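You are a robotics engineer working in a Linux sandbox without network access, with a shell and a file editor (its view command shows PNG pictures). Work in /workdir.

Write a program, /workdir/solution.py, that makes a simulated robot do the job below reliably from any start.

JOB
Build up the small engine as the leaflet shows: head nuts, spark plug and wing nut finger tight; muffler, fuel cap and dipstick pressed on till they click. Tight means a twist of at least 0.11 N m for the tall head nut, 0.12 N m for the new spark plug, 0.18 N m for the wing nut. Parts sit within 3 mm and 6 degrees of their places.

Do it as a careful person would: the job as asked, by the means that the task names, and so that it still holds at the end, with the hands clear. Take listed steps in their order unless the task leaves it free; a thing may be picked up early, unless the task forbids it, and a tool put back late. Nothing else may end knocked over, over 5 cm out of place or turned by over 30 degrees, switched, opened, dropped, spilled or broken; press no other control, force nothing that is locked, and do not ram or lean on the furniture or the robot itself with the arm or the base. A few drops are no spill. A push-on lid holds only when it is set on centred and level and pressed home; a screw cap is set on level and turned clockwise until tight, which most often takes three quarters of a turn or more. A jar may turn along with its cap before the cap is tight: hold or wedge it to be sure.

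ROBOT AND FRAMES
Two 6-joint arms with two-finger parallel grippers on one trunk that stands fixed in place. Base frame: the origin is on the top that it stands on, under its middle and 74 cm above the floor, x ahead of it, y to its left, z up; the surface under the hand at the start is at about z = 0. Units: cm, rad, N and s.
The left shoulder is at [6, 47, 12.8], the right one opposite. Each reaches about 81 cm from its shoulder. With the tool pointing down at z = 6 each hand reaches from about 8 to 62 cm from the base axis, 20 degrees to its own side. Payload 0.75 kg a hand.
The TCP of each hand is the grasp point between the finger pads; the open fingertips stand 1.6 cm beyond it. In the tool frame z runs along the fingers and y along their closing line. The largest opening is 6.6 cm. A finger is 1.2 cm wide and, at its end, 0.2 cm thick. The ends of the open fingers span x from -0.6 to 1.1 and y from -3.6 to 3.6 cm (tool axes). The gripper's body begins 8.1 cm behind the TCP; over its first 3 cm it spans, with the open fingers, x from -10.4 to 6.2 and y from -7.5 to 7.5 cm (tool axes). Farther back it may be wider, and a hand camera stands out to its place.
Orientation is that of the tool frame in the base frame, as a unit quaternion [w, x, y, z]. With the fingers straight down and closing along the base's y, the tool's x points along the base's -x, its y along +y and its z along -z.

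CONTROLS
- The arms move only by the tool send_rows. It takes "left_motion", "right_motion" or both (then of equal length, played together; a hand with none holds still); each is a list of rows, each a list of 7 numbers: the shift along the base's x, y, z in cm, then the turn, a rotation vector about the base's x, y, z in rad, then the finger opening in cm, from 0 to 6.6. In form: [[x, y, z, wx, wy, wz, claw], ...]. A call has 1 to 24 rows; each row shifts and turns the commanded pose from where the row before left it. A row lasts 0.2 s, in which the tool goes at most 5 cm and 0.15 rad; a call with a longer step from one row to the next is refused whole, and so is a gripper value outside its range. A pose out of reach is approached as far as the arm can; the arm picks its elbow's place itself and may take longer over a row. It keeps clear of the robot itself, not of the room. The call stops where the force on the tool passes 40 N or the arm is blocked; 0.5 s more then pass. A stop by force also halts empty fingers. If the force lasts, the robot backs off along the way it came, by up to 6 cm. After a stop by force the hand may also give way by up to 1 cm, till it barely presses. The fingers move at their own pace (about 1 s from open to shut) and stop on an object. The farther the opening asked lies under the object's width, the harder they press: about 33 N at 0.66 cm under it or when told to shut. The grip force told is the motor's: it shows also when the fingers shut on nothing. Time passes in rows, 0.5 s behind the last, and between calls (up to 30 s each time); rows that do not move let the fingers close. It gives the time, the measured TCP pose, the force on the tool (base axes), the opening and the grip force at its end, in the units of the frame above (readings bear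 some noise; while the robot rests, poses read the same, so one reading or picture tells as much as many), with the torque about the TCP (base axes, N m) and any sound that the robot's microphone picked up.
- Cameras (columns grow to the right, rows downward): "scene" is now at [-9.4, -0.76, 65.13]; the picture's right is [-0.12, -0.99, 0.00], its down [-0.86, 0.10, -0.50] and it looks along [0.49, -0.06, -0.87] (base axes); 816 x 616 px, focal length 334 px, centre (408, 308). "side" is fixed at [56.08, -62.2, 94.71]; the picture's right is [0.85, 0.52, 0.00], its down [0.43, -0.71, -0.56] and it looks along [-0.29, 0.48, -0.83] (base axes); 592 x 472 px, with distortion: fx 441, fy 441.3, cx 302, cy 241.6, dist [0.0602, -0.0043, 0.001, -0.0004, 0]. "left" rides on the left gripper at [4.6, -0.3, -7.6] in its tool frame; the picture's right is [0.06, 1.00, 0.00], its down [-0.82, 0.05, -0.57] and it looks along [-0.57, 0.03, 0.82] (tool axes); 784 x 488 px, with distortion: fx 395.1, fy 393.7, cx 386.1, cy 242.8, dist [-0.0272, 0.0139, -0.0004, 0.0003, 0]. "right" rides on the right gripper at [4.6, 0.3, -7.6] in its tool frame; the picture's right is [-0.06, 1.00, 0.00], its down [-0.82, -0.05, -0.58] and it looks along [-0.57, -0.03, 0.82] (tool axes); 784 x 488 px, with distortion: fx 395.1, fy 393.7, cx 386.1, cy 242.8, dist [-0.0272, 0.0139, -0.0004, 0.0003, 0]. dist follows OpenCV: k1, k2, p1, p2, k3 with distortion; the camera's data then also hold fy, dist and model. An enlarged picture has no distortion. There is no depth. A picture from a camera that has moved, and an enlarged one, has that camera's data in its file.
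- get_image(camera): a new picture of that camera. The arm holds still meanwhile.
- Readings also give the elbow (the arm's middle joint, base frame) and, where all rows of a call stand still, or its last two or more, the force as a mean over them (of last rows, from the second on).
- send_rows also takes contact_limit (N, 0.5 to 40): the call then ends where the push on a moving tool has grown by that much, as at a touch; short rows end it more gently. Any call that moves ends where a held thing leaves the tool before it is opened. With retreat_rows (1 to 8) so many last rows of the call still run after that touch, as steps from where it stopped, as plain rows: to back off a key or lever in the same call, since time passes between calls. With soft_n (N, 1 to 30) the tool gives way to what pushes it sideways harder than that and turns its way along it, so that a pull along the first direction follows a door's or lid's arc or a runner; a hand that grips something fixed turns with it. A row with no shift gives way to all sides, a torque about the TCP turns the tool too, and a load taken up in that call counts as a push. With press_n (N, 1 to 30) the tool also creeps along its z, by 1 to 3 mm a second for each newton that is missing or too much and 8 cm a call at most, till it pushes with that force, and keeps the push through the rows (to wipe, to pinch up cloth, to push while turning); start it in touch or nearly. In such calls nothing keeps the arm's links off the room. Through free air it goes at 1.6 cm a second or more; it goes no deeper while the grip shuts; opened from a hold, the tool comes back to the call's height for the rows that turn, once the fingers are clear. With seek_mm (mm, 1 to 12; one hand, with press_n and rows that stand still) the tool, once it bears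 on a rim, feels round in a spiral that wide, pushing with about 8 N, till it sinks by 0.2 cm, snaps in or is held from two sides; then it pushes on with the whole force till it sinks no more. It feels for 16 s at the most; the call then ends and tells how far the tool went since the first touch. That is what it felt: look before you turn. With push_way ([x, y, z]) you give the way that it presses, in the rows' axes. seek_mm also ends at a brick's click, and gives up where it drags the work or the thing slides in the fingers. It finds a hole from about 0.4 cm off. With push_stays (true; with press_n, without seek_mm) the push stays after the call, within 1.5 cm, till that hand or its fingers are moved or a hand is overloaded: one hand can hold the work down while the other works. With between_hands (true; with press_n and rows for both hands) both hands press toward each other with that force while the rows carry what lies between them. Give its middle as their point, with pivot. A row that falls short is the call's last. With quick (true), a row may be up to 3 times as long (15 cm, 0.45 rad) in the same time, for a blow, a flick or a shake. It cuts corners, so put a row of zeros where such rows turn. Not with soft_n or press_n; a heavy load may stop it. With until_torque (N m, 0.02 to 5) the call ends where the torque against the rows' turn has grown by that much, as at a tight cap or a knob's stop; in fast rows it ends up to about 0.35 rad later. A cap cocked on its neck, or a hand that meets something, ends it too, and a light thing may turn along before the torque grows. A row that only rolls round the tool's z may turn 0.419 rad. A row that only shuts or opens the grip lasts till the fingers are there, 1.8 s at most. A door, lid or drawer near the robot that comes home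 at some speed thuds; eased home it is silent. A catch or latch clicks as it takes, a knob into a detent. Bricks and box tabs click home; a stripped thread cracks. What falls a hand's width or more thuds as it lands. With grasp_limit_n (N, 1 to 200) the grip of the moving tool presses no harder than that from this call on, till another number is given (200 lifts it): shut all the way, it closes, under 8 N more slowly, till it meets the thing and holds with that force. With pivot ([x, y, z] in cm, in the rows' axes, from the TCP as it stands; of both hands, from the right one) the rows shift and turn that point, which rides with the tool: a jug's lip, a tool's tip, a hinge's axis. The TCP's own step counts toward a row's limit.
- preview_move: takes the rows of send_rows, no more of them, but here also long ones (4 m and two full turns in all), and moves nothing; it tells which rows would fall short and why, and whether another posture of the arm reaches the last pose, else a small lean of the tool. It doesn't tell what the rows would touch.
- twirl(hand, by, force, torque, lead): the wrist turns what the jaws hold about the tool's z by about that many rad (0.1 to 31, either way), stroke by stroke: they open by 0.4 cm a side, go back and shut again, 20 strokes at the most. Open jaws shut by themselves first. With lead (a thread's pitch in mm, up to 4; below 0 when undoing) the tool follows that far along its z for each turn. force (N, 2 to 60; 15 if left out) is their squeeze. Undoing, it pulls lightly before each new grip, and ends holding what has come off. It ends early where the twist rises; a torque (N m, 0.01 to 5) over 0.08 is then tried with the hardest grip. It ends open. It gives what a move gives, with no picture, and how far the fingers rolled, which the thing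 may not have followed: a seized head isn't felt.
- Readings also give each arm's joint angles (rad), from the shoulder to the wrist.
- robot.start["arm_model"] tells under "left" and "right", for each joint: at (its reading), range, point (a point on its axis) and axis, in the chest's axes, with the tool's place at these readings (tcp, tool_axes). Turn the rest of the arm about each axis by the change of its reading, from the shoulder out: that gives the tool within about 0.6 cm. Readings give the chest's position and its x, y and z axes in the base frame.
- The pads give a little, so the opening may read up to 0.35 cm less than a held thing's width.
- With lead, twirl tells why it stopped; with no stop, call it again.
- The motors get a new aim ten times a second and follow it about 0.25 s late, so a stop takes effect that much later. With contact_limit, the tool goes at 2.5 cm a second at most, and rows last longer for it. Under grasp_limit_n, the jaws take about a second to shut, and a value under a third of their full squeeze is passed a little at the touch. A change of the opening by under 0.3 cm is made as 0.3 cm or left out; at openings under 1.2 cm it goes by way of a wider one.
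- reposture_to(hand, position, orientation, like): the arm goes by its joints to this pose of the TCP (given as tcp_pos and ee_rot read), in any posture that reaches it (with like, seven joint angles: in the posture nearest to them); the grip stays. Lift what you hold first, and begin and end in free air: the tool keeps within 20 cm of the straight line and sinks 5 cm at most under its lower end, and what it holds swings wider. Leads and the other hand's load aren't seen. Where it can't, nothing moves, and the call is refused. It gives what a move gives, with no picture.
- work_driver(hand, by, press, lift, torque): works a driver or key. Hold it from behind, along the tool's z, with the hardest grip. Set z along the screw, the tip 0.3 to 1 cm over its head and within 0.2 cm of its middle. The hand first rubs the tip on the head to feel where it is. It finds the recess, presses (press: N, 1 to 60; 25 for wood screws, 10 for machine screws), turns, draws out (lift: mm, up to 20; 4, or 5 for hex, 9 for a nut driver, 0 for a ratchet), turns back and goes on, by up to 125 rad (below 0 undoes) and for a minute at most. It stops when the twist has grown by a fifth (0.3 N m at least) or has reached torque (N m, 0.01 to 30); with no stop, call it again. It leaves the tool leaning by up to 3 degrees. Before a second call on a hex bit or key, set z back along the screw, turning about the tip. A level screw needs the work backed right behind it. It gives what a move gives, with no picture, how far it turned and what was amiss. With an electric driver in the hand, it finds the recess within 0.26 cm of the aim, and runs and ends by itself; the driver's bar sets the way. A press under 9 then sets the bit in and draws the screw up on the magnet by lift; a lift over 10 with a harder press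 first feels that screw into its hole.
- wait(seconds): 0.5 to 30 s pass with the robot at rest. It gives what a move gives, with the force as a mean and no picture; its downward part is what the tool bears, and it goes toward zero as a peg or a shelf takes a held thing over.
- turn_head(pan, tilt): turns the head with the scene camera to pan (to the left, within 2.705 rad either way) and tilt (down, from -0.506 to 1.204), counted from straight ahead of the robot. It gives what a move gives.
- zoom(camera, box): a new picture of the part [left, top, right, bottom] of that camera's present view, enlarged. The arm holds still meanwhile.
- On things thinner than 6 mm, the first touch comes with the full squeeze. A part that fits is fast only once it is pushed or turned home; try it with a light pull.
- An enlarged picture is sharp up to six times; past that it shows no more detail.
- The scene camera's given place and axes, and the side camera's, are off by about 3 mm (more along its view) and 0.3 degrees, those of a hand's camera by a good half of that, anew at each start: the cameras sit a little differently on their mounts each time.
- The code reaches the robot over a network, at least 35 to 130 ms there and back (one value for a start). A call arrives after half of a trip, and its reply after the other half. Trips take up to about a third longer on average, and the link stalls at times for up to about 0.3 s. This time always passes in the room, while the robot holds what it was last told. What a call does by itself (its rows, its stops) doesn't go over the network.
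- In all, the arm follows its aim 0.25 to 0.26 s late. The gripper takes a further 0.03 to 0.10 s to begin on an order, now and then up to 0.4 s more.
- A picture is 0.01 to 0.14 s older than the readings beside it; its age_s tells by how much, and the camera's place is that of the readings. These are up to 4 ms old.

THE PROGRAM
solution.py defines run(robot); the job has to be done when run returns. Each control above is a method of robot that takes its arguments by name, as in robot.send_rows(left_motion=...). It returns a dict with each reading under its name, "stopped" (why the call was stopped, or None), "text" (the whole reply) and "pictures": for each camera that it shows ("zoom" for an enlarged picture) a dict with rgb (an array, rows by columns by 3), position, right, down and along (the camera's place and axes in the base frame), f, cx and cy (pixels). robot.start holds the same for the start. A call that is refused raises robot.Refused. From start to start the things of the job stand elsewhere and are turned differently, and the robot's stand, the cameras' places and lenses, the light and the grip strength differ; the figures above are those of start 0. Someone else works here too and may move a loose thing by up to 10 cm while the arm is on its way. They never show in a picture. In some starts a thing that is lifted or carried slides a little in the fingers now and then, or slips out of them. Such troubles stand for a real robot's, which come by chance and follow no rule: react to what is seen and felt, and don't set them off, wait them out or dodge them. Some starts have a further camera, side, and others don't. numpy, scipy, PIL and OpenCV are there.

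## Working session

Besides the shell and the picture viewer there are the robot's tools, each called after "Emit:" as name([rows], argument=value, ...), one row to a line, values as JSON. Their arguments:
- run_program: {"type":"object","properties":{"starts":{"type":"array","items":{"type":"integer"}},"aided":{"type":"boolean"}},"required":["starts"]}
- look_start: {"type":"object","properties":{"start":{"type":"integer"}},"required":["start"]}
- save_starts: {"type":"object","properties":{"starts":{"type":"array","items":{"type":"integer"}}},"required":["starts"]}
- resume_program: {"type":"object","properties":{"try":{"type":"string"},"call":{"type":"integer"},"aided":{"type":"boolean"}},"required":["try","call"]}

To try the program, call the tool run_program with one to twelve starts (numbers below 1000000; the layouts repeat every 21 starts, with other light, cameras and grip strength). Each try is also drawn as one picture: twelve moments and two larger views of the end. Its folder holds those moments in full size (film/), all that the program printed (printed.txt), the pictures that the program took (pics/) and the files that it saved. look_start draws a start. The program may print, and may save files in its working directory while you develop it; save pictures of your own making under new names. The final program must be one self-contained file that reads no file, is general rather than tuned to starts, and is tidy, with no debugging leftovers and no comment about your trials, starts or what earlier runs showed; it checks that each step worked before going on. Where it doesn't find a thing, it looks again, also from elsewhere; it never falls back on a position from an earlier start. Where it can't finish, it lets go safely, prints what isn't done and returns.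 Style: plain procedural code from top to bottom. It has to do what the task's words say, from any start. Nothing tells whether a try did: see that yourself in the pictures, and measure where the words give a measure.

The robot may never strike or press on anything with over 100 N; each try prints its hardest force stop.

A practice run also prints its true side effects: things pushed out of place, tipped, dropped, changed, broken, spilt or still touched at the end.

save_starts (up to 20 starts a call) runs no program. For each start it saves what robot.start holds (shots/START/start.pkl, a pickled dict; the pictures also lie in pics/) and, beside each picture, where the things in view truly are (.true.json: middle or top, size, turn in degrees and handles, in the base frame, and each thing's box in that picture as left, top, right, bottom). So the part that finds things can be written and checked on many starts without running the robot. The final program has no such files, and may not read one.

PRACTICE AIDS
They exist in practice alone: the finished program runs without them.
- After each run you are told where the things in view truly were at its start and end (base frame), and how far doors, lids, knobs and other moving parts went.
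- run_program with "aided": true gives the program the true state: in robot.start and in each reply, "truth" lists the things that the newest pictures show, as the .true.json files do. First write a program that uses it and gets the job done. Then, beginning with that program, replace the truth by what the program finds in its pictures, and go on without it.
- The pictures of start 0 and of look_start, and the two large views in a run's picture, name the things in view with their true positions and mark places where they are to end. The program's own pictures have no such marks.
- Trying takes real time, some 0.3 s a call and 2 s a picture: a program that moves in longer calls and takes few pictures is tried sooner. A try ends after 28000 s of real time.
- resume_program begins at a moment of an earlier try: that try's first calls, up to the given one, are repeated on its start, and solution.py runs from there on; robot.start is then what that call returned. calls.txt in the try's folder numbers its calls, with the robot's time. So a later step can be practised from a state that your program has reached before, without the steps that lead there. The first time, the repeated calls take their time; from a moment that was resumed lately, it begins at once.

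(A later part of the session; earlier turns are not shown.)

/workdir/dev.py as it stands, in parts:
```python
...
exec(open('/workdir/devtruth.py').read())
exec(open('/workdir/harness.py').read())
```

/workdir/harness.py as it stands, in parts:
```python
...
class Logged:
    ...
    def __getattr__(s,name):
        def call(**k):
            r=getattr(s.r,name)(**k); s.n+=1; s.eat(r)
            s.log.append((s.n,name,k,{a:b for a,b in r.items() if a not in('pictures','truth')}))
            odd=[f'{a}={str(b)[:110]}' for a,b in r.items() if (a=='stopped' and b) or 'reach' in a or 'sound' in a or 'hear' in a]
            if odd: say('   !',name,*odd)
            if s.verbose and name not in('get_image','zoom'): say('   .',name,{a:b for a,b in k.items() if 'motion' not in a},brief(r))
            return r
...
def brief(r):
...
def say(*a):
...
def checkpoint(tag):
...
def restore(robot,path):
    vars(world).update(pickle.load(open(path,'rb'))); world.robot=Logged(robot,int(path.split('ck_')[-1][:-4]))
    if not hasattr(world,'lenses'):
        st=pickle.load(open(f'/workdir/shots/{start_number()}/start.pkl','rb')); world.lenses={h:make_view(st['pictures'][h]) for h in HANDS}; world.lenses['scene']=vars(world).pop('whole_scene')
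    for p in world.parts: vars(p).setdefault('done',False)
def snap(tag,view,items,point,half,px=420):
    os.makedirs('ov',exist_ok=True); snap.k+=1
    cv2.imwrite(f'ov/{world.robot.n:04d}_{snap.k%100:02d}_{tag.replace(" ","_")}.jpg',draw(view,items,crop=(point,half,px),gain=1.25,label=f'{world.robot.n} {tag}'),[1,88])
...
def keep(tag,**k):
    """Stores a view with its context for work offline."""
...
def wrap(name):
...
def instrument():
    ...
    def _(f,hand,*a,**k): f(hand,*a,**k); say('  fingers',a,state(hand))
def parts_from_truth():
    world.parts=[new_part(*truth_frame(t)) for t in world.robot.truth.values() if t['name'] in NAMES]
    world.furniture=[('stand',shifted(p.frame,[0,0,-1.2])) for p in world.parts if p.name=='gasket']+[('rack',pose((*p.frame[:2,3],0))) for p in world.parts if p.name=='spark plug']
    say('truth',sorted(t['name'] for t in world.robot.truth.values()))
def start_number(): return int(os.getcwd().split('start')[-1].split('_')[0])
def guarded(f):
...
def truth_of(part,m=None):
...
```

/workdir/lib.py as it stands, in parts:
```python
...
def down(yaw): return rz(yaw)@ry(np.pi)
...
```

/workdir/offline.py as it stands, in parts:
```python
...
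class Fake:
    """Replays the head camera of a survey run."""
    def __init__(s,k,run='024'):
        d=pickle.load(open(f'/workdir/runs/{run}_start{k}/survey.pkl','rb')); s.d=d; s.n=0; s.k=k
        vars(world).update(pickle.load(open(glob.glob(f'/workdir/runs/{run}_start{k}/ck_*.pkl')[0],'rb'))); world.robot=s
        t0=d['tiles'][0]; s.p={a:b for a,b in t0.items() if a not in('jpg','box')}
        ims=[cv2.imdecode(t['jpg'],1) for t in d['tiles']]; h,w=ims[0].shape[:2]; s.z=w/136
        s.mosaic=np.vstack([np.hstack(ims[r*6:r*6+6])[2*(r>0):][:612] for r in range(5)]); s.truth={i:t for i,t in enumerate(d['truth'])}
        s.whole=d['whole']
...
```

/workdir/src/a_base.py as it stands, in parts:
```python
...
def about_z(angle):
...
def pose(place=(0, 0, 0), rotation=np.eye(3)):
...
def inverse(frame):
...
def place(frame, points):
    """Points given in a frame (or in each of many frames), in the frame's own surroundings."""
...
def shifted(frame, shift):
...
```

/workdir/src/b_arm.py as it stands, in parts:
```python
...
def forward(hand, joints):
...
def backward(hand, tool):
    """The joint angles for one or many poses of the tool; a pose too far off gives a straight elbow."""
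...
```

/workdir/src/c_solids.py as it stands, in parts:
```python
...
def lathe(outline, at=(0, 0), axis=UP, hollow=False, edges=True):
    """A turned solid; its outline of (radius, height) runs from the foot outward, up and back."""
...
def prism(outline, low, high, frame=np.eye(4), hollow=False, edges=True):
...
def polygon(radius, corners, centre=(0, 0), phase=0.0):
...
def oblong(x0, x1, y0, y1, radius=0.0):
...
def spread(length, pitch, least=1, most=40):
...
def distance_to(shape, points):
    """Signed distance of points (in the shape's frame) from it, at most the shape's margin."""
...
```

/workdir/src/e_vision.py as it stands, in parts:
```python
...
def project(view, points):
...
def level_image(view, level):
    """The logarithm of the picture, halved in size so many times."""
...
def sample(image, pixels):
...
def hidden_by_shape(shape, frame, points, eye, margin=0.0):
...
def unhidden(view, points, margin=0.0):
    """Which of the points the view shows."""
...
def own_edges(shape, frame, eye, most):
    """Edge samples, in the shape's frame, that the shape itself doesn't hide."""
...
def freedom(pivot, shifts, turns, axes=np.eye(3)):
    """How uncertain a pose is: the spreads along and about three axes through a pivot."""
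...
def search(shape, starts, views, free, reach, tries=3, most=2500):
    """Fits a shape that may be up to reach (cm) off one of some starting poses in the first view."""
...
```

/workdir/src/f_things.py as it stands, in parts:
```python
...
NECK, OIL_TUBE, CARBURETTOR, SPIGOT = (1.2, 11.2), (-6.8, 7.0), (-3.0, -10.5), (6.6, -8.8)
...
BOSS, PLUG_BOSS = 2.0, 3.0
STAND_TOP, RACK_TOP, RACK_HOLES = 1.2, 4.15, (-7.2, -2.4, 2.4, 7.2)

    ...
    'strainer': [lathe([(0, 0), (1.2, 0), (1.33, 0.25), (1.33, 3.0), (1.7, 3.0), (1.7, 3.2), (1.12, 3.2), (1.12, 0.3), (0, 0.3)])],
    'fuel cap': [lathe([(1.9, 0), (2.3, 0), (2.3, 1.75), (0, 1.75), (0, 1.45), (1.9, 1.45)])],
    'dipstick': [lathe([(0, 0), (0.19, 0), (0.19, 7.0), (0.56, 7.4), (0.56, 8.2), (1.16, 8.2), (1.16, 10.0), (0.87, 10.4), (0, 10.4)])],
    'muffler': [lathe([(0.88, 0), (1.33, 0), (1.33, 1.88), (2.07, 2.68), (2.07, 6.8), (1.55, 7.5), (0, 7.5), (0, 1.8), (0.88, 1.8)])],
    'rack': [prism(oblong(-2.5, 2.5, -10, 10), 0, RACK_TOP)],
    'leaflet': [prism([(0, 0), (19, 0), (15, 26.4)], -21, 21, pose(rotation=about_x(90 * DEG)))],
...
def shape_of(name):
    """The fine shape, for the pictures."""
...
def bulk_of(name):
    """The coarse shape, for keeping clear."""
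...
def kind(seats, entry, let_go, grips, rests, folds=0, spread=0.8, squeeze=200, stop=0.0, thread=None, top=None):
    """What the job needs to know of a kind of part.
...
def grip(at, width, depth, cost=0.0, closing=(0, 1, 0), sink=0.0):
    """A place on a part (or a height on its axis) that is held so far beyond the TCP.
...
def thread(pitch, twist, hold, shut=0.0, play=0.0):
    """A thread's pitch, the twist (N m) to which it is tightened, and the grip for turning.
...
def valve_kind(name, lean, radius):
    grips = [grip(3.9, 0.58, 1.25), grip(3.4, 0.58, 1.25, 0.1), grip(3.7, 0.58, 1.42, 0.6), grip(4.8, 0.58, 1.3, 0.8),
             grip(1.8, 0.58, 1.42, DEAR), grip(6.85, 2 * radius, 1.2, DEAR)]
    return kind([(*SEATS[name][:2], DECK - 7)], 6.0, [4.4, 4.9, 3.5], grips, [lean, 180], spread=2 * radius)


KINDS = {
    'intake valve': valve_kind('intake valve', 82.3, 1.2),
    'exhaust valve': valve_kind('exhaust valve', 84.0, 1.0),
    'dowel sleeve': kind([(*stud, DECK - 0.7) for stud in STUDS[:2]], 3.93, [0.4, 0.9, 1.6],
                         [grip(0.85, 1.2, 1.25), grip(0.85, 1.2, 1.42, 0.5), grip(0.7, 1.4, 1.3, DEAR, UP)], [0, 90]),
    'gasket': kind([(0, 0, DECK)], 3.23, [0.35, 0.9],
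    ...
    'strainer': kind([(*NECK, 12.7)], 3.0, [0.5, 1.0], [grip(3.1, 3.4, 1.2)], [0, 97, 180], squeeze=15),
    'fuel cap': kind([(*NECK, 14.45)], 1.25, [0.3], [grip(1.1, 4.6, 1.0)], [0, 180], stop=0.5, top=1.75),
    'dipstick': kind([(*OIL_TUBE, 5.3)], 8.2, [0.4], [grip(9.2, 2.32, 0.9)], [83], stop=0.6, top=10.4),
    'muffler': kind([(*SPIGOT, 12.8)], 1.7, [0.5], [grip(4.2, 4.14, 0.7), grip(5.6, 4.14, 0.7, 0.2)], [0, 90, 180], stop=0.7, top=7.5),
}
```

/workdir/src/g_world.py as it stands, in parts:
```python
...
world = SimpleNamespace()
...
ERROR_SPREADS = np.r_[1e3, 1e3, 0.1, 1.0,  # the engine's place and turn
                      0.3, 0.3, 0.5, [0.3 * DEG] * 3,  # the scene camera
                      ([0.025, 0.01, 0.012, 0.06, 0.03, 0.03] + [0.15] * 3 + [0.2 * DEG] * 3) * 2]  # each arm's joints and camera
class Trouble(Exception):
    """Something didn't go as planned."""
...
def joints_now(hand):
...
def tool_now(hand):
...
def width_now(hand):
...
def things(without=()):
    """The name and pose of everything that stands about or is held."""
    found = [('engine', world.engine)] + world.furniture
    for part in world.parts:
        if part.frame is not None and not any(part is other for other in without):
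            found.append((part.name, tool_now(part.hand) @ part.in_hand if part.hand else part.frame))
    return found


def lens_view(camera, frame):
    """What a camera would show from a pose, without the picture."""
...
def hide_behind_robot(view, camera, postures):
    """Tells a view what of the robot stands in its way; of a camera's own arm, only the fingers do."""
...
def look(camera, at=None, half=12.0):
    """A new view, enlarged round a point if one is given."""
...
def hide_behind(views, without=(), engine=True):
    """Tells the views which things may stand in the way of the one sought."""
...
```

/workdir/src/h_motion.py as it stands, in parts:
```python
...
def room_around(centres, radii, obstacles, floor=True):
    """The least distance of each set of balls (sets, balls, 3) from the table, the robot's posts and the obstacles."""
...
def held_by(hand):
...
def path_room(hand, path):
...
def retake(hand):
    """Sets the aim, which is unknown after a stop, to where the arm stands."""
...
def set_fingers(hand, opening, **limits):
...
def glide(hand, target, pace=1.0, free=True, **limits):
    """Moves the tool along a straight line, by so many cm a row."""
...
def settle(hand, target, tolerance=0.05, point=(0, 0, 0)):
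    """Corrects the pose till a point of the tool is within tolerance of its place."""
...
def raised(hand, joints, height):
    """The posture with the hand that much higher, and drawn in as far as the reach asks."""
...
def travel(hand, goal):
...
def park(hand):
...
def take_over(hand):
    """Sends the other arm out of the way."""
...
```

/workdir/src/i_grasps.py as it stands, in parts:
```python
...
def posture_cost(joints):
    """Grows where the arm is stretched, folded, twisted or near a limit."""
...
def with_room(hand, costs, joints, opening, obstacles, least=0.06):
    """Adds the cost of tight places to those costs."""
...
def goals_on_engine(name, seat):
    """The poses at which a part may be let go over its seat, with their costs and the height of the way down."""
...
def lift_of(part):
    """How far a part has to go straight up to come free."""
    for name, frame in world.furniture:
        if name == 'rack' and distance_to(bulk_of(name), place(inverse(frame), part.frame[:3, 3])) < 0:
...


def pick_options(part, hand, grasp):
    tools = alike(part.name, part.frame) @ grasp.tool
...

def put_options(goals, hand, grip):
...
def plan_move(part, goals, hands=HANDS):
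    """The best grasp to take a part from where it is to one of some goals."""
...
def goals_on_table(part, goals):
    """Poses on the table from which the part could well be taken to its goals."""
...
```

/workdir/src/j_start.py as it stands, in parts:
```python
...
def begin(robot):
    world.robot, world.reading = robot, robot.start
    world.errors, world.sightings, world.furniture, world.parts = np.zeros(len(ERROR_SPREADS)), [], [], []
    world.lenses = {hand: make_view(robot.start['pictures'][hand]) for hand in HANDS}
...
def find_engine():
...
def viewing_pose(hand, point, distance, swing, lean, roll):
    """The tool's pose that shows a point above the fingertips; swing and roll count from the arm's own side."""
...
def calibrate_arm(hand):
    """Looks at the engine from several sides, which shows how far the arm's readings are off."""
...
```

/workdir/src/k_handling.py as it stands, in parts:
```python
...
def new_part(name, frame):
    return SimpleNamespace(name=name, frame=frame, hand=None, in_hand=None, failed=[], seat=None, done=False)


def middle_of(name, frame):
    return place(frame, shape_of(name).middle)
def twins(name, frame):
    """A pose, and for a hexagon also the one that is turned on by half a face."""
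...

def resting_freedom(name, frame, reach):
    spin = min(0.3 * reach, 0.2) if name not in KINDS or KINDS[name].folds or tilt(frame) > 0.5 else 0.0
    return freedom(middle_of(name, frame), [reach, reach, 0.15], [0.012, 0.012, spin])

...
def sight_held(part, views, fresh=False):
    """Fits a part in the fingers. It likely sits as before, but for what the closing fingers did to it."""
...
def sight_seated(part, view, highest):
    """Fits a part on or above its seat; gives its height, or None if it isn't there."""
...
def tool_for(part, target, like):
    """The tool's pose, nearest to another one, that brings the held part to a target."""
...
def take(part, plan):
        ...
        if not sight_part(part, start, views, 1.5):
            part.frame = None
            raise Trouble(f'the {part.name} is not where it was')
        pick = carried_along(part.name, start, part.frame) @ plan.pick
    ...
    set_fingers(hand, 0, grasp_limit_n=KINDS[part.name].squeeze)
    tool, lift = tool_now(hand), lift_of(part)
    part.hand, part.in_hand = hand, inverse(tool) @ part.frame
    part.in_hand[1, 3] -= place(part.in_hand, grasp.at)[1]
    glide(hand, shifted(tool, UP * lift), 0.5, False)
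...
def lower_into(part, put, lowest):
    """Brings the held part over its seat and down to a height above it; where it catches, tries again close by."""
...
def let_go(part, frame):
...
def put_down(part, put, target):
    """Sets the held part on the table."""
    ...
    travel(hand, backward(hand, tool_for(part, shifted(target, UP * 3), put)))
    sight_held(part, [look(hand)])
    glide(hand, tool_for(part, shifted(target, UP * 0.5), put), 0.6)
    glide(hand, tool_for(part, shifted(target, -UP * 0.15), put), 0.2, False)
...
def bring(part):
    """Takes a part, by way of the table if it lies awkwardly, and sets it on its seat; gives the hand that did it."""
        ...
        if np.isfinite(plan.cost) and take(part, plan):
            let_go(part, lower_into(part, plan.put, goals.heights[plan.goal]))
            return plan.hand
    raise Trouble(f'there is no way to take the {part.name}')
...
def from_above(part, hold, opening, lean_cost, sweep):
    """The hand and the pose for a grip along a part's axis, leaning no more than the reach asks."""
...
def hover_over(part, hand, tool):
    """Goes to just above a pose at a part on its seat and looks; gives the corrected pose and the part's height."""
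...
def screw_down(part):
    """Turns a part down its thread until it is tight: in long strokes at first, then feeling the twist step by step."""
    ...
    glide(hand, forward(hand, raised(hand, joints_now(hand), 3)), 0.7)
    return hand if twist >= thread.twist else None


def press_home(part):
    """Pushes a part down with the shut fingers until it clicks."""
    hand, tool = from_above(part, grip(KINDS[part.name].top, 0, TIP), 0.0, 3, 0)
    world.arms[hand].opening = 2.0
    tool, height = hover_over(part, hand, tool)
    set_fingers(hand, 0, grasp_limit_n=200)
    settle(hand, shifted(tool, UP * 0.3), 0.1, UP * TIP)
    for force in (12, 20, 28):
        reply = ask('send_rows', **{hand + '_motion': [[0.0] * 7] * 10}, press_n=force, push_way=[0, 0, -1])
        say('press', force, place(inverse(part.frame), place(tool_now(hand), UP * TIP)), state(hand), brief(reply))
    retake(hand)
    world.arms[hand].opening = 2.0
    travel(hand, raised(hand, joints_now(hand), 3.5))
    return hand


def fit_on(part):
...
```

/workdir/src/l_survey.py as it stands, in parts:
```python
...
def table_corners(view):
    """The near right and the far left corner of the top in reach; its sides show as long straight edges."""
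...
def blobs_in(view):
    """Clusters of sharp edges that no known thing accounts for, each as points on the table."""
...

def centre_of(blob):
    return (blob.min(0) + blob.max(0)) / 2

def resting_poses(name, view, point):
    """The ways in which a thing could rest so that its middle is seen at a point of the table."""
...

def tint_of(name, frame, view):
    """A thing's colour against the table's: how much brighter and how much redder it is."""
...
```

View /workdir/v/a.png

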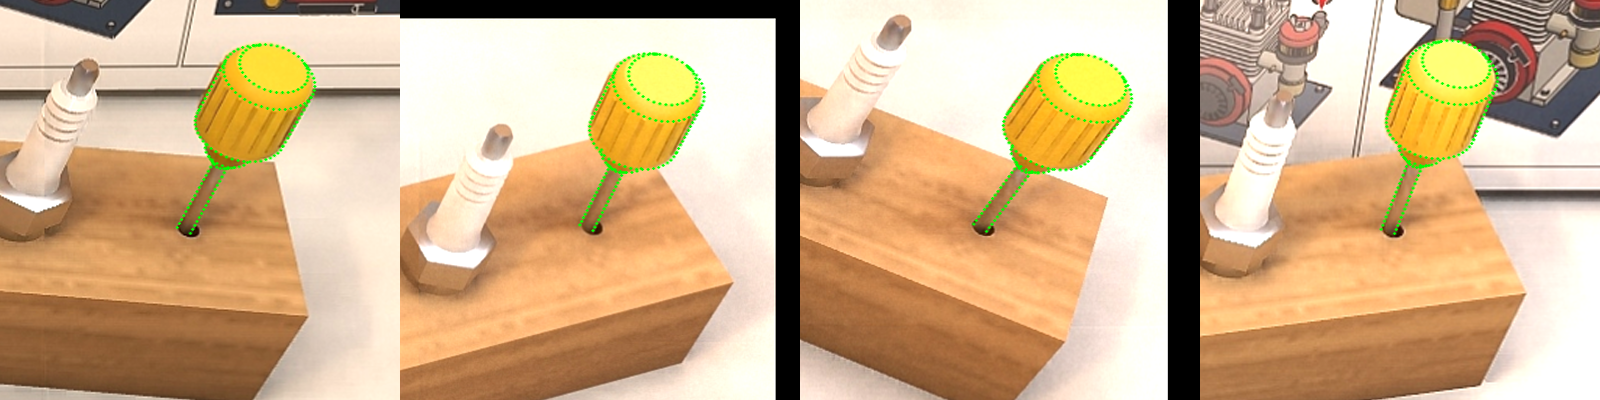

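```bash
cd /workdir && python3 - <<'EOF'
s=open('src/f_things.py').read()
import re
def sub(a,b):
    global s
    assert a in s,a
    s=s.replace(a,b)
sub("1.2, 4.15, (-7.2","1.2, 4.0, (-7.2")
sub("[lathe([(1.9, 0), (2.3, 0), (2.3, 1.75), (0, 1.75), (0, 1.45), (1.9, 1.45)])]","[lathe([(1.9, 0), (2.35, 0), (2.35, 1.75), (0, 2.0), (0, 1.3), (1.9, 1.3)])]")
sub("[lathe([(0, 0), (0.19, 0), (0.19, 7.0), (0.56, 7.4), (0.56, 8.2), (1.16, 8.2), (1.16, 10.0), (0.87, 10.4), (0, 10.4)])]",
    "[lathe([(0, 0), (0.19, 0), (0.19, 6.3), (0.58, 6.8), (0.58, 7.7), (1.15, 7.7), (1.15, 9.67), (0.86, 10), (0, 10)])]")
sub("[lathe([(0.88, 0), (1.33, 0), (1.33, 1.88), (2.07, 2.68), (2.07, 6.8), (1.55, 7.5), (0, 7.5), (0, 1.8), (0.88, 1.8)])]",
    """[lathe([(1.0, 0), (1.34, 0), (1.34, 1.9), (2.09, 2.7), (2.09, 4.4), (2.17, 4.6), (2.09, 4.8), (2.09, 6.8),
                       (1.59, 7.5), (0, 7.5), (0, 1.8), (1.0, 1.8)])]""")
sub("[prism(oblong(-2.5, 2.5, -10, 10), 0, RACK_TOP)]","[prism(oblong(-2.8, 2.8, -10, 10), 0, RACK_TOP)]")
sub("kind([(*NECK, 14.45)], 1.25, [0.3], [grip(1.1, 4.6, 1.0)], [0, 180], stop=0.5, top=1.75)","kind([(*NECK, 14.5)], 1.2, [0.4], [grip(1.1, 4.7, 1.0)], [0, 180], stop=0.5, top=2.0)")
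sub("kind([(*OIL_TUBE, 5.3)], 8.2, [0.4], [grip(9.2, 2.32, 0.9)], [83], stop=0.6, top=10.4)","kind([(*OIL_TUBE, 5.8)], 7.7, [0.5], [grip(8.8, 2.3, 0.9)], [83], stop=0.6, top=10.0)")
sub("[grip(4.2, 4.14, 0.7), grip(5.6, 4.14, 0.7, 0.2)]","[grip(3.7, 4.18, 0.8), grip(5.7, 4.18, 0.8, 0.1)]")
s=s.rstrip('\n')+'''

TINTS = {  # how much brighter and redder than the table (logarithms)
    'intake valve': (-0.4, 0.05), 'exhaust valve': (-1.0, 0.36), 'dowel sleeve': (-0.52, 0.27), 'gasket': (-1.0, 0.95),
    'head': (-0.47, 0), 'head nut': (-1.0, 0), 'spark plug': (-0.2, 0), 'pan': (-1.05, 0), 'element': (-0.7, 0.65),
    'lid': (-0.65, 0.82), 'wing nut': (-0.4, 0.1), 'strainer': (-0.37, 0), 'fuel cap': (-1.2, 0.03),
    'dipstick': (-0.4, 0.5), 'muffler': (-0.58, 0.07), 'rack': (-0.41, 0.4)}
RACK_FEET = {'spark plug': 2.75, 'dipstick': 0.3}
'''
open('src/f_things.py','w').write(s)

s=open('src/l_survey.py').read()
a=s.index("def centre_of")
b=s.index("def resting_poses")
s=s[:a]+'''def circle_round(blob):
    centre = (blob.min(0) + blob.max(0)) / 2
    return centre, norm(blob - centre, axis=1).max()


'''+s[b:]
a=s.index("def tint_of")
s=s[:a]+'''def tint_match(name, frame, view):
    """How well a thing's colour against the table's is that of its kind, from 0 to 1."""
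    shape, colours = shape_of(name), []
    inside = np.argwhere(shape.grid < 0) * shape.step + shape.low
    around = middle_of(name, frame) * [1, 1, 0] + np.c_[polygon(shape.size + 2.5, 60), np.zeros(60)]
    for points in (place(frame, inside[::1 + len(inside) // 300]), around):
        points = points[unhidden(view, points) | (np.arange(len(points)) == 0)]
        colours.append(np.median(sample(level_image(view, 1), project(view, points) / 2), 0))
    (red, green, blue), (bright, ruddy) = colours[0] - colours[1], TINTS[name]
    return np.exp(-0.5 * (((red + green + blue) / 3 - bright) / 0.45) ** 2 -
                  0.5 * ((red - (green + blue) / 2 - ruddy) / (0.15 + 0.25 * ruddy)) ** 2)


def missing():
    names = [name for name, _ in things()]
    return [name for name in TINTS if names.count(name) < (len(KINDS[name].seats) if name in KINDS else 1)]


def look_in_rack(rack, view):
    """Finds the parts that stand in the rack's holes."""
    for name in sorted(set(missing()) & set(RACK_FEET)):
        hide_behind([view])
        starts = [rack @ pose((0, hole, RACK_FEET[name])) for hole in RACK_HOLES]
        result = max((search(shape_of(name), twins(name, start), [view], resting_freedom(name, start, 0.3), 0.5) for start in starts),
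                     key=lambda found: found.score)
        if result.score > 0.4:
            world.parts.append(new_part(name, result.frame))


def identify(blob, view):
    """Fits the missing things to a blob and notes the one that matches, if any."""
    (point, radius), eye, best = circle_round(blob), view.frame[:3, 3], (0.38, None, None)
    for name in missing():
        shape = shape_of(name)
        if 0.3 < shape.size / radius < 2.2 and not any(name == other and norm((spot - point)[:2]) < 3 for other, spot in world.ruled_out):
            starts, reach = resting_poses(name, view, point), max(abs(radius - shape.size), 1.0) + 0.3
            result = search(shape, starts, [view], resting_freedom(name, starts[-1], reach, 0.04), reach, 3, 500)
            if result.score > 0.42 and result.count > 0.6 * len(own_edges(shape, result.frame, eye, 500)):
                covered = hidden_by_shape(bulk_of(name), result.frame, blob, eye, 0.3).mean()
                best = max(best, (result.score * covered ** 0.5 * tint_match(name, result.frame, view), name, result.frame), key=lambda option: option[0])
    _, name, frame = best
    if name == 'rack':
        world.furniture['rack'] = frame
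        look_in_rack(frame, view)
    elif name:
        world.parts.append(new_part(name, frame))
    if name == 'gasket':
        world.furniture['stand'] = shifted(frame, -UP * STAND_TOP)
    return name is not None


def find_with(camera):
    """Looks for what is missing; gives the view and the middles of the blobs that stay unexplained."""
    whole, unexplained = look(camera), []
    for rough in blobs_in(whole):
        point, radius = circle_round(rough)
        if missing() and unhidden(hide_behind([whole])[0], rough, 0.5).sum() > 7:
            view, found = look(camera, point, max(radius + 3, 7)), True
            while found:
                found = False
                for blob in blobs_in(view):
                    centre = circle_round(blob)[0]
                    if not found and norm(blob - point, axis=1).min() < radius + 0.5 and all(norm(centre - spot) > 0.7 for spot in unexplained):
                        found = identify(blob, view)
                        unexplained += [centre] * (not found and len(blob) > 30)
    return hide_behind([whole])[0], unexplained


def well_shown(view, spots, farthest):
    pixels = project(view, spots)
    shown = (np.abs(pixels / view.size - 0.5) < 0.43).all(1) & (norm(spots - view.frame[:3, 3], axis=1) < farthest)
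    shown[shown] = unhidden(view, spots[shown] + UP * 0.8, 1.2)
    return shown


def best_lookout(spots, weights):
    """The hand and the posture that show most of some spots on the table."""
    best, order = (0, None, None), np.searchsorted(np.cumsum(weights), spread(12, 1) * weights.sum())
    for hand, target, swing, lean in product(HANDS, spots[np.unique(order)], (-0.7, 0, 0.7), (0.15, 0.6)):
        joints = backward(hand, viewing_pose(hand, target, 20, swing, lean, 0))
        if posture_cost(joints) < 1 and path_room(hand, joints[None])[0] > 2:
            view = lens_view(hand, forward(hand, joints) @ world.arms[hand].mount)
            gain = weights @ well_shown(hide_behind([hide_behind_robot(view, hand, {hand: joints})])[0], spots, 45)
            best = max(best, (gain, hand, joints), key=lambda option: option[0])
    return best[1:]


def find_leaflet():
    """The leaflet stands in the arms' way, and its pictures aren't to be taken for parts."""
    view, results = hide_behind([look('scene')])[0], []
    for y in range(-45, 46, 15):
        starts = [pose((50, y, 0), about_z(yaw * DEG)) for yaw in range(-20, 21, 5)]
        results.append(search(shape_of('leaflet'), starts, [view], freedom((55, y, 10), [6, 6, 0.1], [0.002, 0.002, 0.1]), 10, 3, 600))
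    best = max(results, key=lambda result: result.score * (result.count > 100))
    if best.score > 0.42:
        world.furniture['leaflet'] = best.frame
    world.table = table_corners(view)


def survey():
    """Finds all loose things anew: with the head camera, then with the hands' where that one can't see."""
    world.parts = [part for part in world.parts if part.seated]
    for hand in HANDS:
        park(hand)
    if 'gasket' in missing():
        world.furniture.pop('stand', None)
    if 'rack' in world.furniture:
        look_in_rack(world.furniture['rack'], look('scene', world.furniture['rack'][:3, 3] + UP * 5, 12))
    (x0, y0), (x1, y1) = world.table
    spots = np.mgrid[x0:x1:1.5, y0:y1:1.5, :1].reshape(3, -1).T
    spots = spots[room_around(spots[:, None] + UP * 0.3, 0.0, things(), False) > 0.7]
    view, unexplained = find_with('scene')
    weights = np.where(well_shown(view, spots, 130), 0.02, 1.0)
    for spot in unexplained:
        weights[norm(spots - spot, axis=1) < 2] = 4
    for _ in range(10):
        hand, joints = best_lookout(spots, weights) if missing() else (None, None)
        if hand is None:
            break
        take_over(hand)
        world.arms[hand].opening = 6.6
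        travel(hand, joints)
        weights[well_shown(find_with(hand)[0], spots, 45)] *= 0.1
'''
open('src/l_survey.py','w').write(s)

s=open('src/k_handling.py').read()
sub("def resting_freedom(name, frame, reach):","def resting_freedom(name, frame, reach, height=0.15):")
sub("[reach, reach, 0.15]","[reach, reach, height]")
sub("failed=[], seat=None, done=False)","failed=[], seat=None, seated=False)")
open('src/k_handling.py','w').write(s)
s=open('src/g_world.py').read()
sub("[('engine', world.engine)] + world.furniture","[('engine', world.engine), *world.furniture.items()]")
open('src/g_world.py','w').write(s)
s=open('src/j_start.py').read()
sub("world.errors, world.sightings, world.furniture, world.parts = np.zeros(len(ERROR_SPREADS)), [], [], []","world.errors, world.sightings = np.zeros(len(ERROR_SPREADS)), []\n    world.furniture, world.parts, world.ruled_out = {}, [], []")
open('src/j_start.py','w').write(s)
s=open('src/i_grasps.py').read()
a=s.index("    for name, frame in world.furniture:"); b=s.index("def pick_options")
s=s[:a]+'''    foot = part.frame[:3, 3]
    if part.seated:
        return 1.5 + max(part.seat[2, 3] + KINDS[part.name].entry - foot[2], 0)
    if 'rack' in world.furniture and distance_to(bulk_of('rack'), place(inverse(world.furniture['rack']), foot + UP * 0.5)) < 0:
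        return 1.2 + RACK_TOP - foot[2]
    return 1.5


'''+s[b:]
open('src/i_grasps.py','w').write(s)
s=open('offline.py').read()
sub("world.robot=s\n","world.robot=s; world.furniture={}; world.ruled_out=[]\n")
open('offline.py','w').write(s)
EOF
cat > t_survey.py <<'EOF'
from offline import *
for k in map(int,sys.argv[1:]):
    f=Fake(k); t=time.time(); find_leaflet(); view,un=find_with('scene'); t1=time.time()-t
    T=[(NAMES[q['name']],np.array(q['centre'])) for q in f.truth.values()]
    offs=[]; extra=[]
    for p in world.parts:
        m=middle_of(p.name,p.frame); d=min([(norm(m-c),i) for i,(n,c) in enumerate(T) if n==p.name],default=(9,0))
        if d[0]<1.6: offs.append(m-T[d[1]][1])
        else: extra.append((p.name,m[:2].round()))
    (x0, y0), (x1, y1) = world.table
    spots = np.mgrid[x0:x1:1.5, y0:y1:1.5, :1].reshape(3, -1).T
    spots = spots[room_around(spots[:, None] + UP * 0.3, 0.0, things(), False) > 0.7]
    weights = np.where(well_shown(view, spots, 130), 0.02, 1.0)
    for spot in un: weights[norm(spots - spot, axis=1) < 2] = 4
    t=time.time(); h,j=best_lookout(spots,weights)
    print(k,f'{t1:.0f}s {f.n} pics',len(world.parts),'missing',missing(),'extra',*extra,'off',np.mean(offs,0),np.abs(offs-np.mean(offs,0)).max(0),'unexpl',[u[:2].round().tolist() for u in un],h,forward(h,j)[:3,3].round(),f'{time.time()-t:.0f}s')
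EOF
export OMP_NUM_THREADS=1; python3 t_survey.py 0 1 2 3 4 > /tmp/o1 2>&1 & python3 t_survey.py 5 6 7 8 9 >/tmp/o2 2>&1; wait; cat /tmp/o1 /tmp/o2 | sed 's/array//g; s/\.0//g'
```

```text
0 22s 28 pics 17 missing ['exhaust valve', 'pan'] extra ('dipstick', ([ 44., -37.])) ('muffler', ([48., 41.])) ('fuel cap', ([35., 22.])) off [ 0.2   0.38 -02] [0.13 0.13 09] unexpl [[45, 27], [53, 6]] left [44. 24. 19.] 0s
1 24s 23 pics 17 missing ['head nut'] extra ('dipstick', ([ 46., -39.])) ('fuel cap', ([18., 17.])) off [ 0.15 -0.13 -01] [0.14 0.15 09] unexpl [[40, 29], [52, 24], [52, -19]] right [ 43. -19.  19.] 0s
2 25s 28 pics 17 missing ['dowel sleeve', 'gasket'] extra ('dipstick', ([ 46., -26.])) ('fuel cap', ([26., 41.])) off [-0.    0.32 -01] [0.23 0.12 08] unexpl [[42, 26], [45, 42]] left [39. 36. 14.] 0s
3 26s 24 pics 17 missing ['head nut', 'fuel cap'] extra ('muffler', ([42., 40.])) ('dipstick', ([ 46., -36.])) off [-0.23 -0.5  -02] [0.16 0.15 0.1 ] unexpl [[37, 28], [41, 39], [3, 36], [49, 13], [43, -7]] left [46. 18. 19.] 0s
4 26s 24 pics 17 missing ['head nut'] extra ('dipstick', ([ 47., -29.])) ('muffler', ([55., 26.])) ('fuel cap', ([31., 45.])) off [ 0.14 -0.16 -02] [0.21 0.18 09] unexpl [[32, 31], [52, -10], [54, 25], [23, 8], [47, -3]] left [43. 28. 19.] 0s
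5 26s 26 pics 17 missing ['intake valve', 'wing nut'] extra ('dipstick', ([ 36., -42.])) ('muffler', ([27., 21.])) ('fuel cap', ([58.,  2.])) off [ 0.1   0.26 -02] [0.1  0.11 09] unexpl [[35, -53], [36, 26], [23, -6]] left [44. 14. 19.] 0s
6 25s 26 pics 17 missing ['exhaust valve', 'head nut'] extra ('muffler', ([24., 39.])) ('dipstick', ([ 41., -34.])) ('fuel cap', ([46., 18.])) off [-0.25  0.2  -02] [08 09 08] unexpl [[11, 32], [36, 30], [47, -12]] right [ 39. -17.  19.] 0s
7 24s 26 pics 15 missing ['dowel sleeve', 'head nut', 'element', 'fuel cap'] extra ('dipstick', ([ 37., -30.])) ('muffler', ([12., 29.])) off [-0.13  0.31 -02] [0.28 0.13 0.1 ] unexpl [[49, -13], [47, 30], [54, -1]] right [45. -9. 14.] 0s
8 27s 24 pics 15 missing ['exhaust valve', 'head nut', 'element', 'wing nut'] extra ('dipstick', ([ 44., -47.])) ('muffler', ([47., 39.])) ('fuel cap', ([9., 3.])) off [-0.56 -0.12 -01] [0.16 0.12 09] unexpl [[38, 21], [44, 37], [21, -58], [3, 37], [45, -2]] left [45.  9. 14.] 0s
9 23s 18 pics 19 missing [] extra ('dipstick', ([ 45., -28.])) ('muffler', ([31., 32.])) ('fuel cap', ([40., 41.])) off [-0.35  05 -02] [09 09 09] unexpl [] left [46. 19. 19.] 0s
```

```bash
cd /workdir && python3 - <<'EOF'
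s=open('src/k_handling.py').read()
def sub(a,b):
    global s
    assert a in s,a
    s=s.replace(a,b)
sub("""            part.frame = None
            raise Trouble(f'the {part.name} is not where it was')""","""            world.ruled_out.append((part.name, middle_of(part.name, start)))
            lose(part, 'is not where it was')""")
sub("""        part.frame = None
        raise Trouble(f'the {part.name} is not on its place')""","""        lose(part, 'is not on its place')""")
sub('''def middle_of(''','''def lose(part, why):
    world.parts = [other for other in world.parts if other is not part]
    raise Trouble(f'the {part.name} {why}')


def middle_of(''')
sub("""    tool, lift = tool_now(hand), lift_of(part)
    part.hand, part.in_hand = hand, inverse(tool) @ part.frame
""","""    tool, lift = tool_now(hand), lift_of(part)
    part.hand, part.in_hand, part.seated = hand, inverse(tool) @ part.frame, False
""")
sub("""    sight_held(part, [look(hand)])
    glide(hand, tool_for(part, shifted(target, UP * 0.5), put), 0.6)""","""    glide(hand, tool_for(part, shifted(target, UP * 0.5), put), 0.6)""")
sub("""            let_go(part, lower_into(part, plan.put, goals.heights[plan.goal]))
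            return plan.hand""","""            frame, part.seated = lower_into(part, plan.put, goals.heights[plan.goal]), True
            let_go(part, frame)
            return plan.hand""")
sub("""    return hand if twist >= thread.twist else None
""","""    if twist < thread.twist:
        raise Trouble(f'the {part.name} does not get tight')
    return hand
""")
a=s.index("def press_home")
s=s[:a]+'''def press_home(part):
    """Pushes a part down with the shut fingers, harder and harder, until it clicks or is down."""
    hand, tool = from_above(part, grip(KINDS[part.name].top, 0, TIP), 0.0, 3, 0)
    world.arms[hand].opening = 2.0
    tool, height = hover_over(part, hand, tool)
    set_fingers(hand, 0, grasp_limit_n=200)
    settle(hand, shifted(tool, UP * 0.3), 0.1, UP * TIP)
    for force in (10, 17, 24, 30):
        reply = ask('send_rows', **{hand + '_motion': [[0.0] * 7] * 10}, press_n=force, push_way=[0, 0, -1])
        if reply.get('heard') or reply['stopped'] or tool_now(hand)[2, 3] < tool[2, 3] - height - 0.1:
            break
    retake(hand)
    world.arms[hand].opening = 2.0
    travel(hand, raised(hand, joints_now(hand), 3.5))
    return hand
'''
open('src/k_handling.py','w').write(s)
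s=open('src/f_things.py').read()
sub("[lean, 180], spread=2 * radius)","[lean, 180], spread=2 * radius, top=7.0)")
open('src/f_things.py','w').write(s)
EOF
cat > src/m_job.py <<'EOF'


# ---------------------------------------------------------------- the job

def look_at_seat(part):
    """Brings a hand's camera to a part's seat; gives the hand."""
    point, options = middle_of(part.name, world.engine @ part.seat), []
    for hand, swing, lean in product(HANDS, (-0.5, 0, 0.5), (0.15, 0.4)):
        joints = backward(hand, viewing_pose(hand, point, 8, swing, lean, 0))
        options.append((posture_cost(joints) + 0.01 * norm(point - SHOULDER[hand]) + 10 * (path_room(hand, joints[None])[0] < 1), hand, joints))
    _, hand, joints = min(options, key=lambda option: option[0])
    take_over(hand)
    world.arms[hand].opening = 6.6
    travel(hand, joints)
    return hand


def height_on_seat(part, hand):
    """How high a part stands over its place, as the hand sees it from where it is or from a better place."""
    kind = KINDS[part.name]
    height = sight_seated(part, look(hand), kind.entry)
    if height is None:
        height = sight_seated(part, look(look_at_seat(part)), kind.entry)
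    if height is None:
        lose(part, 'is not on its place')
    return height


def part_for(name, seat):
    """The part that is on this seat already, else the handiest loose one; one that is nowhere may have fallen into place."""
    for searched in (False, True):
        parts = [part for part in world.parts if part.name == name and (part.seat is seat or not part.seated)]
        for part in parts:
            part.seat = seat
        if len(parts) > 1:
            return min(parts, key=lambda part: -1 if part.seated else plan_move(part, goals_on_engine(name, seat)).cost)
        if parts:
            return parts[0]
        if not searched:
            survey()
    part = new_part(name, world.engine @ seat)
    part.seat, part.seated = seat, True
    world.parts.append(part)
    height_on_seat(part, look_at_seat(part))
    return part


def fit_on(name, seat):
    """Sets a part on its seat, fastens it and checks that it is down."""
    kind, part = KINDS[name], part_for(name, seat)
    height = height_on_seat(part, look_at_seat(part) if part.seated else bring(part))
    if height > kind.stop + 0.35 and not kind.top:
        height = height_on_seat(part, bring(part))
    if kind.thread:
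        height = height_on_seat(part, screw_down(part))
    if kind.top and height > 0.2:
        height = height_on_seat(part, press_home(part))
    if height > 0.25:
        raise Trouble(f'the {name} stands too high')


def set_aside(part):
    """Sets a held part on a free spot of the table."""
    table = goals_on_table(part, goals_on_engine(part.name, part.seat))
    table.costs = table.costs.clip(max=10)
    puts = put_options(table, part.hand, inverse(part.in_hand))
    costs = with_room(part.hand, puts.costs, puts.joints, width_now(part.hand) + 1, things([part]))
    if np.isfinite(costs).any():
        put_down(part, puts.tools[costs.argmin()], table.frames[puts.index[costs.argmin()]])
    else:
        put_down(part, part.failed[-1], part.frame)


def clear_hands():
    """Empties the hands safely and takes them out of the way."""
    for hand in HANDS:
        part = held_by(hand)
        if part and width_now(hand) > 0.2:
            set_aside(part)
        elif part:
            world.parts = [other for other in world.parts if other is not part]
        if world.arms[hand].opening < width_now(hand) + 0.1:
            set_fingers(hand, width_now(hand) + 0.8)
        park(hand)


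def persist(action, *arguments):
    """Does a step, starting over with clear hands after any trouble; tells whether it got done."""
    for attempt in range(6):
        try:
            if attempt:
                clear_hands()
            action(*arguments)
            return True
        except (Trouble, world.robot.Refused) as trouble:
            print(f'trouble: {trouble}')
    return False


def get_ready():
    find_engine()
    find_leaflet()
    for hand in HANDS:
        calibrate_arm(hand)
    survey()


def run(robot):
    begin(robot)
    steps = [(name, seat) for name, kind in KINDS.items() for seat in kind.seats]
    if persist(get_ready):
        while steps and persist(fit_on, *steps[0]):
            steps.pop(0)
    persist(clear_hands)
    print('not done: ' + ', '.join(name for name, _ in steps) if steps else 'the engine is built')
EOF
python3 - <<'EOF'
s=open('/workdir/harness.py').read()
a=s.index("def parts_from_truth"); b=s.index("def start_number")
s=s[:a]+'''    @wrap('identify')
    def _(f,blob,view):
        n=len(things()); r=f(blob,view); c,rad=circle_round(blob)
        if view.camera!='scene' and (r or len(blob)>30):
            new=things()[-1] if r else None
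            say('  blob',view.camera,c[:2].round(),len(blob),new and new[0]); snap('blob',view,[(shape_of(new[0]),new[1])] if r else [],c,rad+2,240)
        return r
    @wrap('find_with')
    def _(f,camera):
        r=f(camera); say(' found with',camera,'missing',missing())
        if camera!='scene': keep('survey',views=[r[0]])
        return r
    @wrap('survey')
    def _(f):
        f(); say('survey:',*[f'{p.name}{middle_of(p.name,p.frame)[:2].round().astype(int)}' for p in world.parts if not p.seated]); checkpoint('survey')
    @wrap('fit_on')
    def _(f,name,seat):
        say('STEP',name)
        try: f(name,seat)
        except Exception as e: say('TROUBLE',e,[f'{q.name}:{q.lineno}' for q in traceback.extract_tb(e.__traceback__) if q.name!='_'][1:]); raise
        p=[p for p in world.parts if p.seat is seat and p.seated][0]; truth_of(p); world.count=getattr(world,'count',0)+1; checkpoint('done '+name)
    @wrap('clear_hands')
    def _(f):
        try: f()
        except Exception as e: say('TROUBLE clear',e,[f'{q.name}:{q.lineno}' for q in traceback.extract_tb(e.__traceback__) if q.name!='_'][1:]); raise
    @wrap('press_home')
    def _(f,part):
        world.robot.verbose='press_n'
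        try: return f(part)
        finally: world.robot.verbose=False
def steps_from(n,until=19):
    steps=[(name,seat) for name,kind in KINDS.items() for seat in kind.seats]
    for p in world.parts:
        if p.seat is not None: p.seat=[q for m,q in steps if m==p.name and np.allclose(q[:2,3],p.seat[:2,3])][0]
    for k in range(n,until):
        world.count=k
        if not persist(fit_on,*steps[k]): print('gave up at',steps[k][0]); break
    persist(clear_hands)
'''+s[b:]
s=s.replace("if s.verbose and name not in('get_image','zoom'): say('   .',name,{a:b for a,b in k.items() if 'motion' not in a},brief(r))","if s.verbose in k: h=[a[:-7] for a in k if 'motion' in a][0]; say('   .',{a:b for a,b in k.items() if 'motion' not in a},r[h+'_tcp_pos'],r[h+'_ft_force'],brief(r))")
a=s.index("    if not hasattr(world,'lenses')"); b=s.index("def snap")
s=s[:a]+s[b:]
open('/workdir/harness.py','w').write(s)
EOF
cat > solution.py <<'EOF'
import sys; sys.path.insert(0,'/workdir')
exec(open('/workdir/dev.py').read())
job=run
def run(robot):
    instrument()
    guarded(lambda: job(Logged(robot)))
EOF
python3 -c "exec(open('solution.py').read()); instrument()"; cat lg
```

```text
#!/bin/bash
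# lg RUN [from] [to]: compact log
awk -F'[][|]' -v a=${2:-37} -v b=${3:-99999} '/^\[/{on=($2>=a&&$2<=b)} on' /workdir/runs/$1/log.txt | grep -v "${SKIP:-engine \|settle \|^    \|^  File}" | sed 's/  */ /g; s/\[ /[/g; s/ \]/]/g; s/array//g; s/score //; s/True //' | cut -c1-${W:-150}
```

Emit:
run_program(starts=[1,4,7], aided=true)

```text
start 1: the program ran to its end; ended at 589 s after 483 calls; force stops 2, the hardest at 40 N; side effects: none; picture: runs/025_start1/film.png
truly, at the start (base frame, cm): intake valve middle [19.2, -38.2, 0.7], turned -129.0 degrees; exhaust valve middle [28.4, -54.8, 0.7], turned 166.0 degrees; dowel sleeve middle [9.7, 29.3, 0.7], turned -74.0 degrees; dowel sleeve middle [42.9, 16.7, 0.7], turned -139.0 degrees; copper head gasket middle [43.7, 28.9, 1.3], turned -90.0 degrees; cylinder head middle [31.1, 23.4, 1.5], turned -99.0 degrees; air cleaner pan middle [23.5, -20.5, 0.7], turned 24.0 degrees; pleated element middle [16.7, -6.8, 1.8], turned 128.0 degrees; air cleaner lid middle [35.3, -34.8, 0.6], turned 149.0 degrees; tank strainer middle [49.3, 16.9, 1.6], turned 59.0 degrees; tall head nut middle [47.9, -6.5, 0.9], turned 156.0 degrees; tall head nut middle [26.8, -30.6, 0.9], turned -171.0 degrees; tall head nut middle [15.7, -25.9, 0.9], turned 135.0 degrees; new spark plug middle [46.0, -33.7, 6.4], turned -87.0 degrees; wing nut middle [36.4, -27.0, 0.8], turned 129.0 degrees; muffler middle [54.9, 25.7, 2.1], turned -158.0 degrees
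truly, at the end (base frame, cm): intake valve middle [38.1, -47.9, 0.7], turned -45.0 degrees; exhaust valve middle [28.4, -54.8, 0.7], turned 166.0 degrees; dowel sleeve middle [9.7, 29.3, 0.7], turned -74.0 degrees; dowel sleeve middle [42.9, 16.7, 0.7], turned -139.0 degrees; copper head gasket middle [43.7, 28.9, 1.3], turned -90.0 degrees; cylinder head middle [31.1, 23.4, 1.5], turned -99.0 degrees; air cleaner pan middle [23.5, -20.5, 0.7], turned 24.0 degrees; pleated element middle [16.7, -6.8, 1.8], turned 128.0 degrees; air cleaner lid middle [35.3, -34.8, 0.6], turned 149.0 degrees; tank strainer middle [49.3, 16.9, 1.6], turned 59.0 degrees; tall head nut middle [47.9, -6.5, 0.9], turned 156.0 degrees; tall head nut middle [42.1, -5.2, 0.9], turned -154.0 degrees; tall head nut middle [26.8, -30.6, 0.9], turned -171.0 degrees; tall head nut middle [15.7, -25.9, 0.9], turned 135.0 degrees; new spark plug middle [46.0, -33.7, 6.4], turned -87.0 degrees; wing nut middle [36.4, -27.0, 0.8], turned 129.0 degrees
trouble: the intake valve is not in the hand
trouble: the arm was held up
trouble: the arm was held up
trouble: the intake valve does not go in
trouble: the intake valve does not go in
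trouble: the intake valve does not go in
not done: intake valve, exhaust valve, dowel sleeve, dowel sleeve, gasket, head, head nut, head nut, head nut, head nut, spark plug, pan, element, lid, wing nut, strainer, fuel cap, dipstick, muffler

start 4: the program ran to its end; ended at 805 s after 527 calls; force stops 0; side effects: none; picture: runs/025_start4/film.png
truly, at the start (base frame, cm): intake valve middle [20.2, 2.6, 0.7], turned -116.0 degrees; exhaust valve middle [30.1, -23.7, 0.7], turned -9.0 degrees; dowel sleeve middle [52.4, 10.3, 0.7], turned 146.0 degrees; dowel sleeve middle [49.1, 18.8, 0.7], turned -106.0 degrees; copper head gasket middle [36.3, 32.3, 1.3], turned -71.0 degrees; cylinder head middle [44.8, 51.6, 1.5], turned -86.0 degrees; air cleaner pan middle [35.1, -40.4, 0.7], turned -125.0 degrees; pleated element middle [20.8, -26.3, 1.8], turned 33.0 degrees; air cleaner lid middle [19.5, -16.0, 0.6], turned 137.0 degrees; tank strainer middle [14.9, 34.8, 1.6], turned 54.0 degrees; tall head nut middle [46.6, 6.6, 0.9], turned 46.0 degrees; tall head nut middle [10.8, -17.1, 0.9], turned 73.0 degrees; tall head nut middle [13.7, -4.7, 0.9], turned -88.0 degrees; tall head nut middle [47.3, -2.0, 0.9], turned -111.0 degrees; new spark plug middle [46.2, -24.1, 6.4], turned -80.0 degrees; wing nut middle [28.2, -16.0, 0.8], turned -71.0 degrees
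truly, at the end (base frame, cm): intake valve middle [30.4, 4.9, 12.5], turned 126.0 degrees; exhaust valve middle [33.6, 4.9, 12.5], turned 118.0 degrees; dowel sleeve middle [35.6, 3.5, 16.0], turned 143.0 degrees; dowel sleeve middle [29.0, 11.5, 16.0], turned -135.0 degrees; copper head gasket middle [32.0, 7.5, 16.1], turned -90.0 degrees; cylinder head middle [31.9, 7.6, 17.6], turned -90.0 degrees; air cleaner pan middle [35.1, -40.4, 0.7], turned -125.0 degrees; pleated element middle [20.8, -26.3, 1.8], turned 33.0 degrees; air cleaner lid middle [19.5, -16.0, 0.6], turned 137.0 degrees; tank strainer middle [14.9, 34.8, 1.6], turned 54.0 degrees; tall head nut middle [35.6, 3.5, 19.6], turned 177.0 degrees; tall head nut middle [9.4, -22.6, 0.9], turned 73.0 degrees; tall head nut middle [29.0, 11.5, 19.6], turned 175.0 degrees; tall head nut middle [47.3, -2.0, 0.9], turned -111.0 degrees; new spark plug middle [46.2, -24.1, 6.4], turned -80.0 degrees; wing nut middle [28.2, -16.0, 0.8], turned -71.0 degrees
trouble: the exhaust valve stands too high
trouble: the head nut is not where it was
trouble: there is no way to take the head nut
trouble: there is no way to take the head nut
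trouble: there is no way to take the head nut
trouble: there is no way to take the head nut
trouble: there is no way to take the head nut
trouble: there is no way to take the head nut
not done: head nut, head nut, spark plug, pan, element, lid, wing nut, strainer, fuel cap, dipstick, muffler

start 7: the program ran to its end; ended at 1309 s after 1006 calls; force stops 2, the hardest at 47 N; side effects: none; picture: runs/025_start7/film.png
truly, at the start (base frame, cm): intake valve middle [23.4, -17.6, 0.7], turned 171.0 degrees; exhaust valve middle [16.2, -31.2, 0.7], turned 114.0 degrees; dowel sleeve middle [22.2, 38.4, 0.7], turned -106.0 degrees; dowel sleeve middle [45.7, 21.0, 0.7], turned 84.0 degrees; copper head gasket middle [51.3, 30.1, 1.3], turned -79.0 degrees; cylinder head middle [29.8, 26.5, 1.5], turned 40.0 degrees; air cleaner pan middle [53.4, 7.6, 0.7], turned -50.0 degrees; pleated element middle [51.8, -1.6, 1.8], turned -86.0 degrees; air cleaner lid middle [10.3, -18.6, 0.6], turned -50.0 degrees; tank strainer middle [43.3, 40.8, 1.6], turned 179.0 degrees; tall head nut middle [25.5, -33.8, 0.9], turned -103.0 degrees; tall head nut middle [45.2, -2.2, 0.9], turned -62.0 degrees; tall head nut middle [44.9, -43.0, 0.9], turned 172.0 degrees; tall head nut middle [38.7, -44.5, 0.9], turned -69.0 degrees; new spark plug middle [35.4, -26.2, 6.4], turned -74.0 degrees; wing nut middle [29.9, -44.7, 0.8], turned 1.0 degrees
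truly, at the end (base frame, cm): intake valve middle [30.4, -0.1, 12.5], turned 110.0 degrees; exhaust valve middle [33.6, -0.1, 12.5], turned 133.0 degrees; copper head gasket middle [32.0, 2.5, 16.1], turned -90.0 degrees; cylinder head middle [32.0, 2.5, 17.7], turned -90.0 degrees; air cleaner pan middle [53.4, 7.6, 0.7], turned -50.0 degrees; pleated element middle [51.8, -1.6, 1.8], turned -86.0 degrees; air cleaner lid middle [10.3, -18.6, 0.6], turned -50.0 degrees; tank strainer middle [43.3, 40.8, 1.6], turned 179.0 degrees; tall head nut middle [25.5, -33.8, 0.9], turned -103.0 degrees; tall head nut middle [45.2, -2.2, 0.9], turned -62.0 degrees; tall head nut middle [44.9, -43.0, 0.9], turned 172.0 degrees; tall head nut middle [29.0, 6.5, 19.6], turned -110.0 degrees; new spark plug middle [35.4, -26.2, 6.4], turned -74.0 degrees; wing nut middle [29.9, -44.7, 0.8], turned 1.0 degrees; muffler middle [12.5, 28.3, 2.1], turned 39.0 degrees; fuel cap middle [44.7, 8.0, 1.0], turned -73.0 degrees
trouble: the arm was held up
trouble: the intake valve does not go in
trouble: the exhaust valve is not in the hand
trouble: the dowel sleeve does not go in
trouble: the gasket does not go in
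trouble: the gasket does not go in
trouble: the gasket is not in the hand
trouble: the arm was held up
trouble: the arm was held up
trouble: the arm was held up
trouble: the arm was held up
trouble: the arm was held up
trouble: the arm was held up
not done: head nut, head nut, head nut, spark plug, pan, element, lid, wing nut, strainer, fuel cap, dipstick, muffler
```

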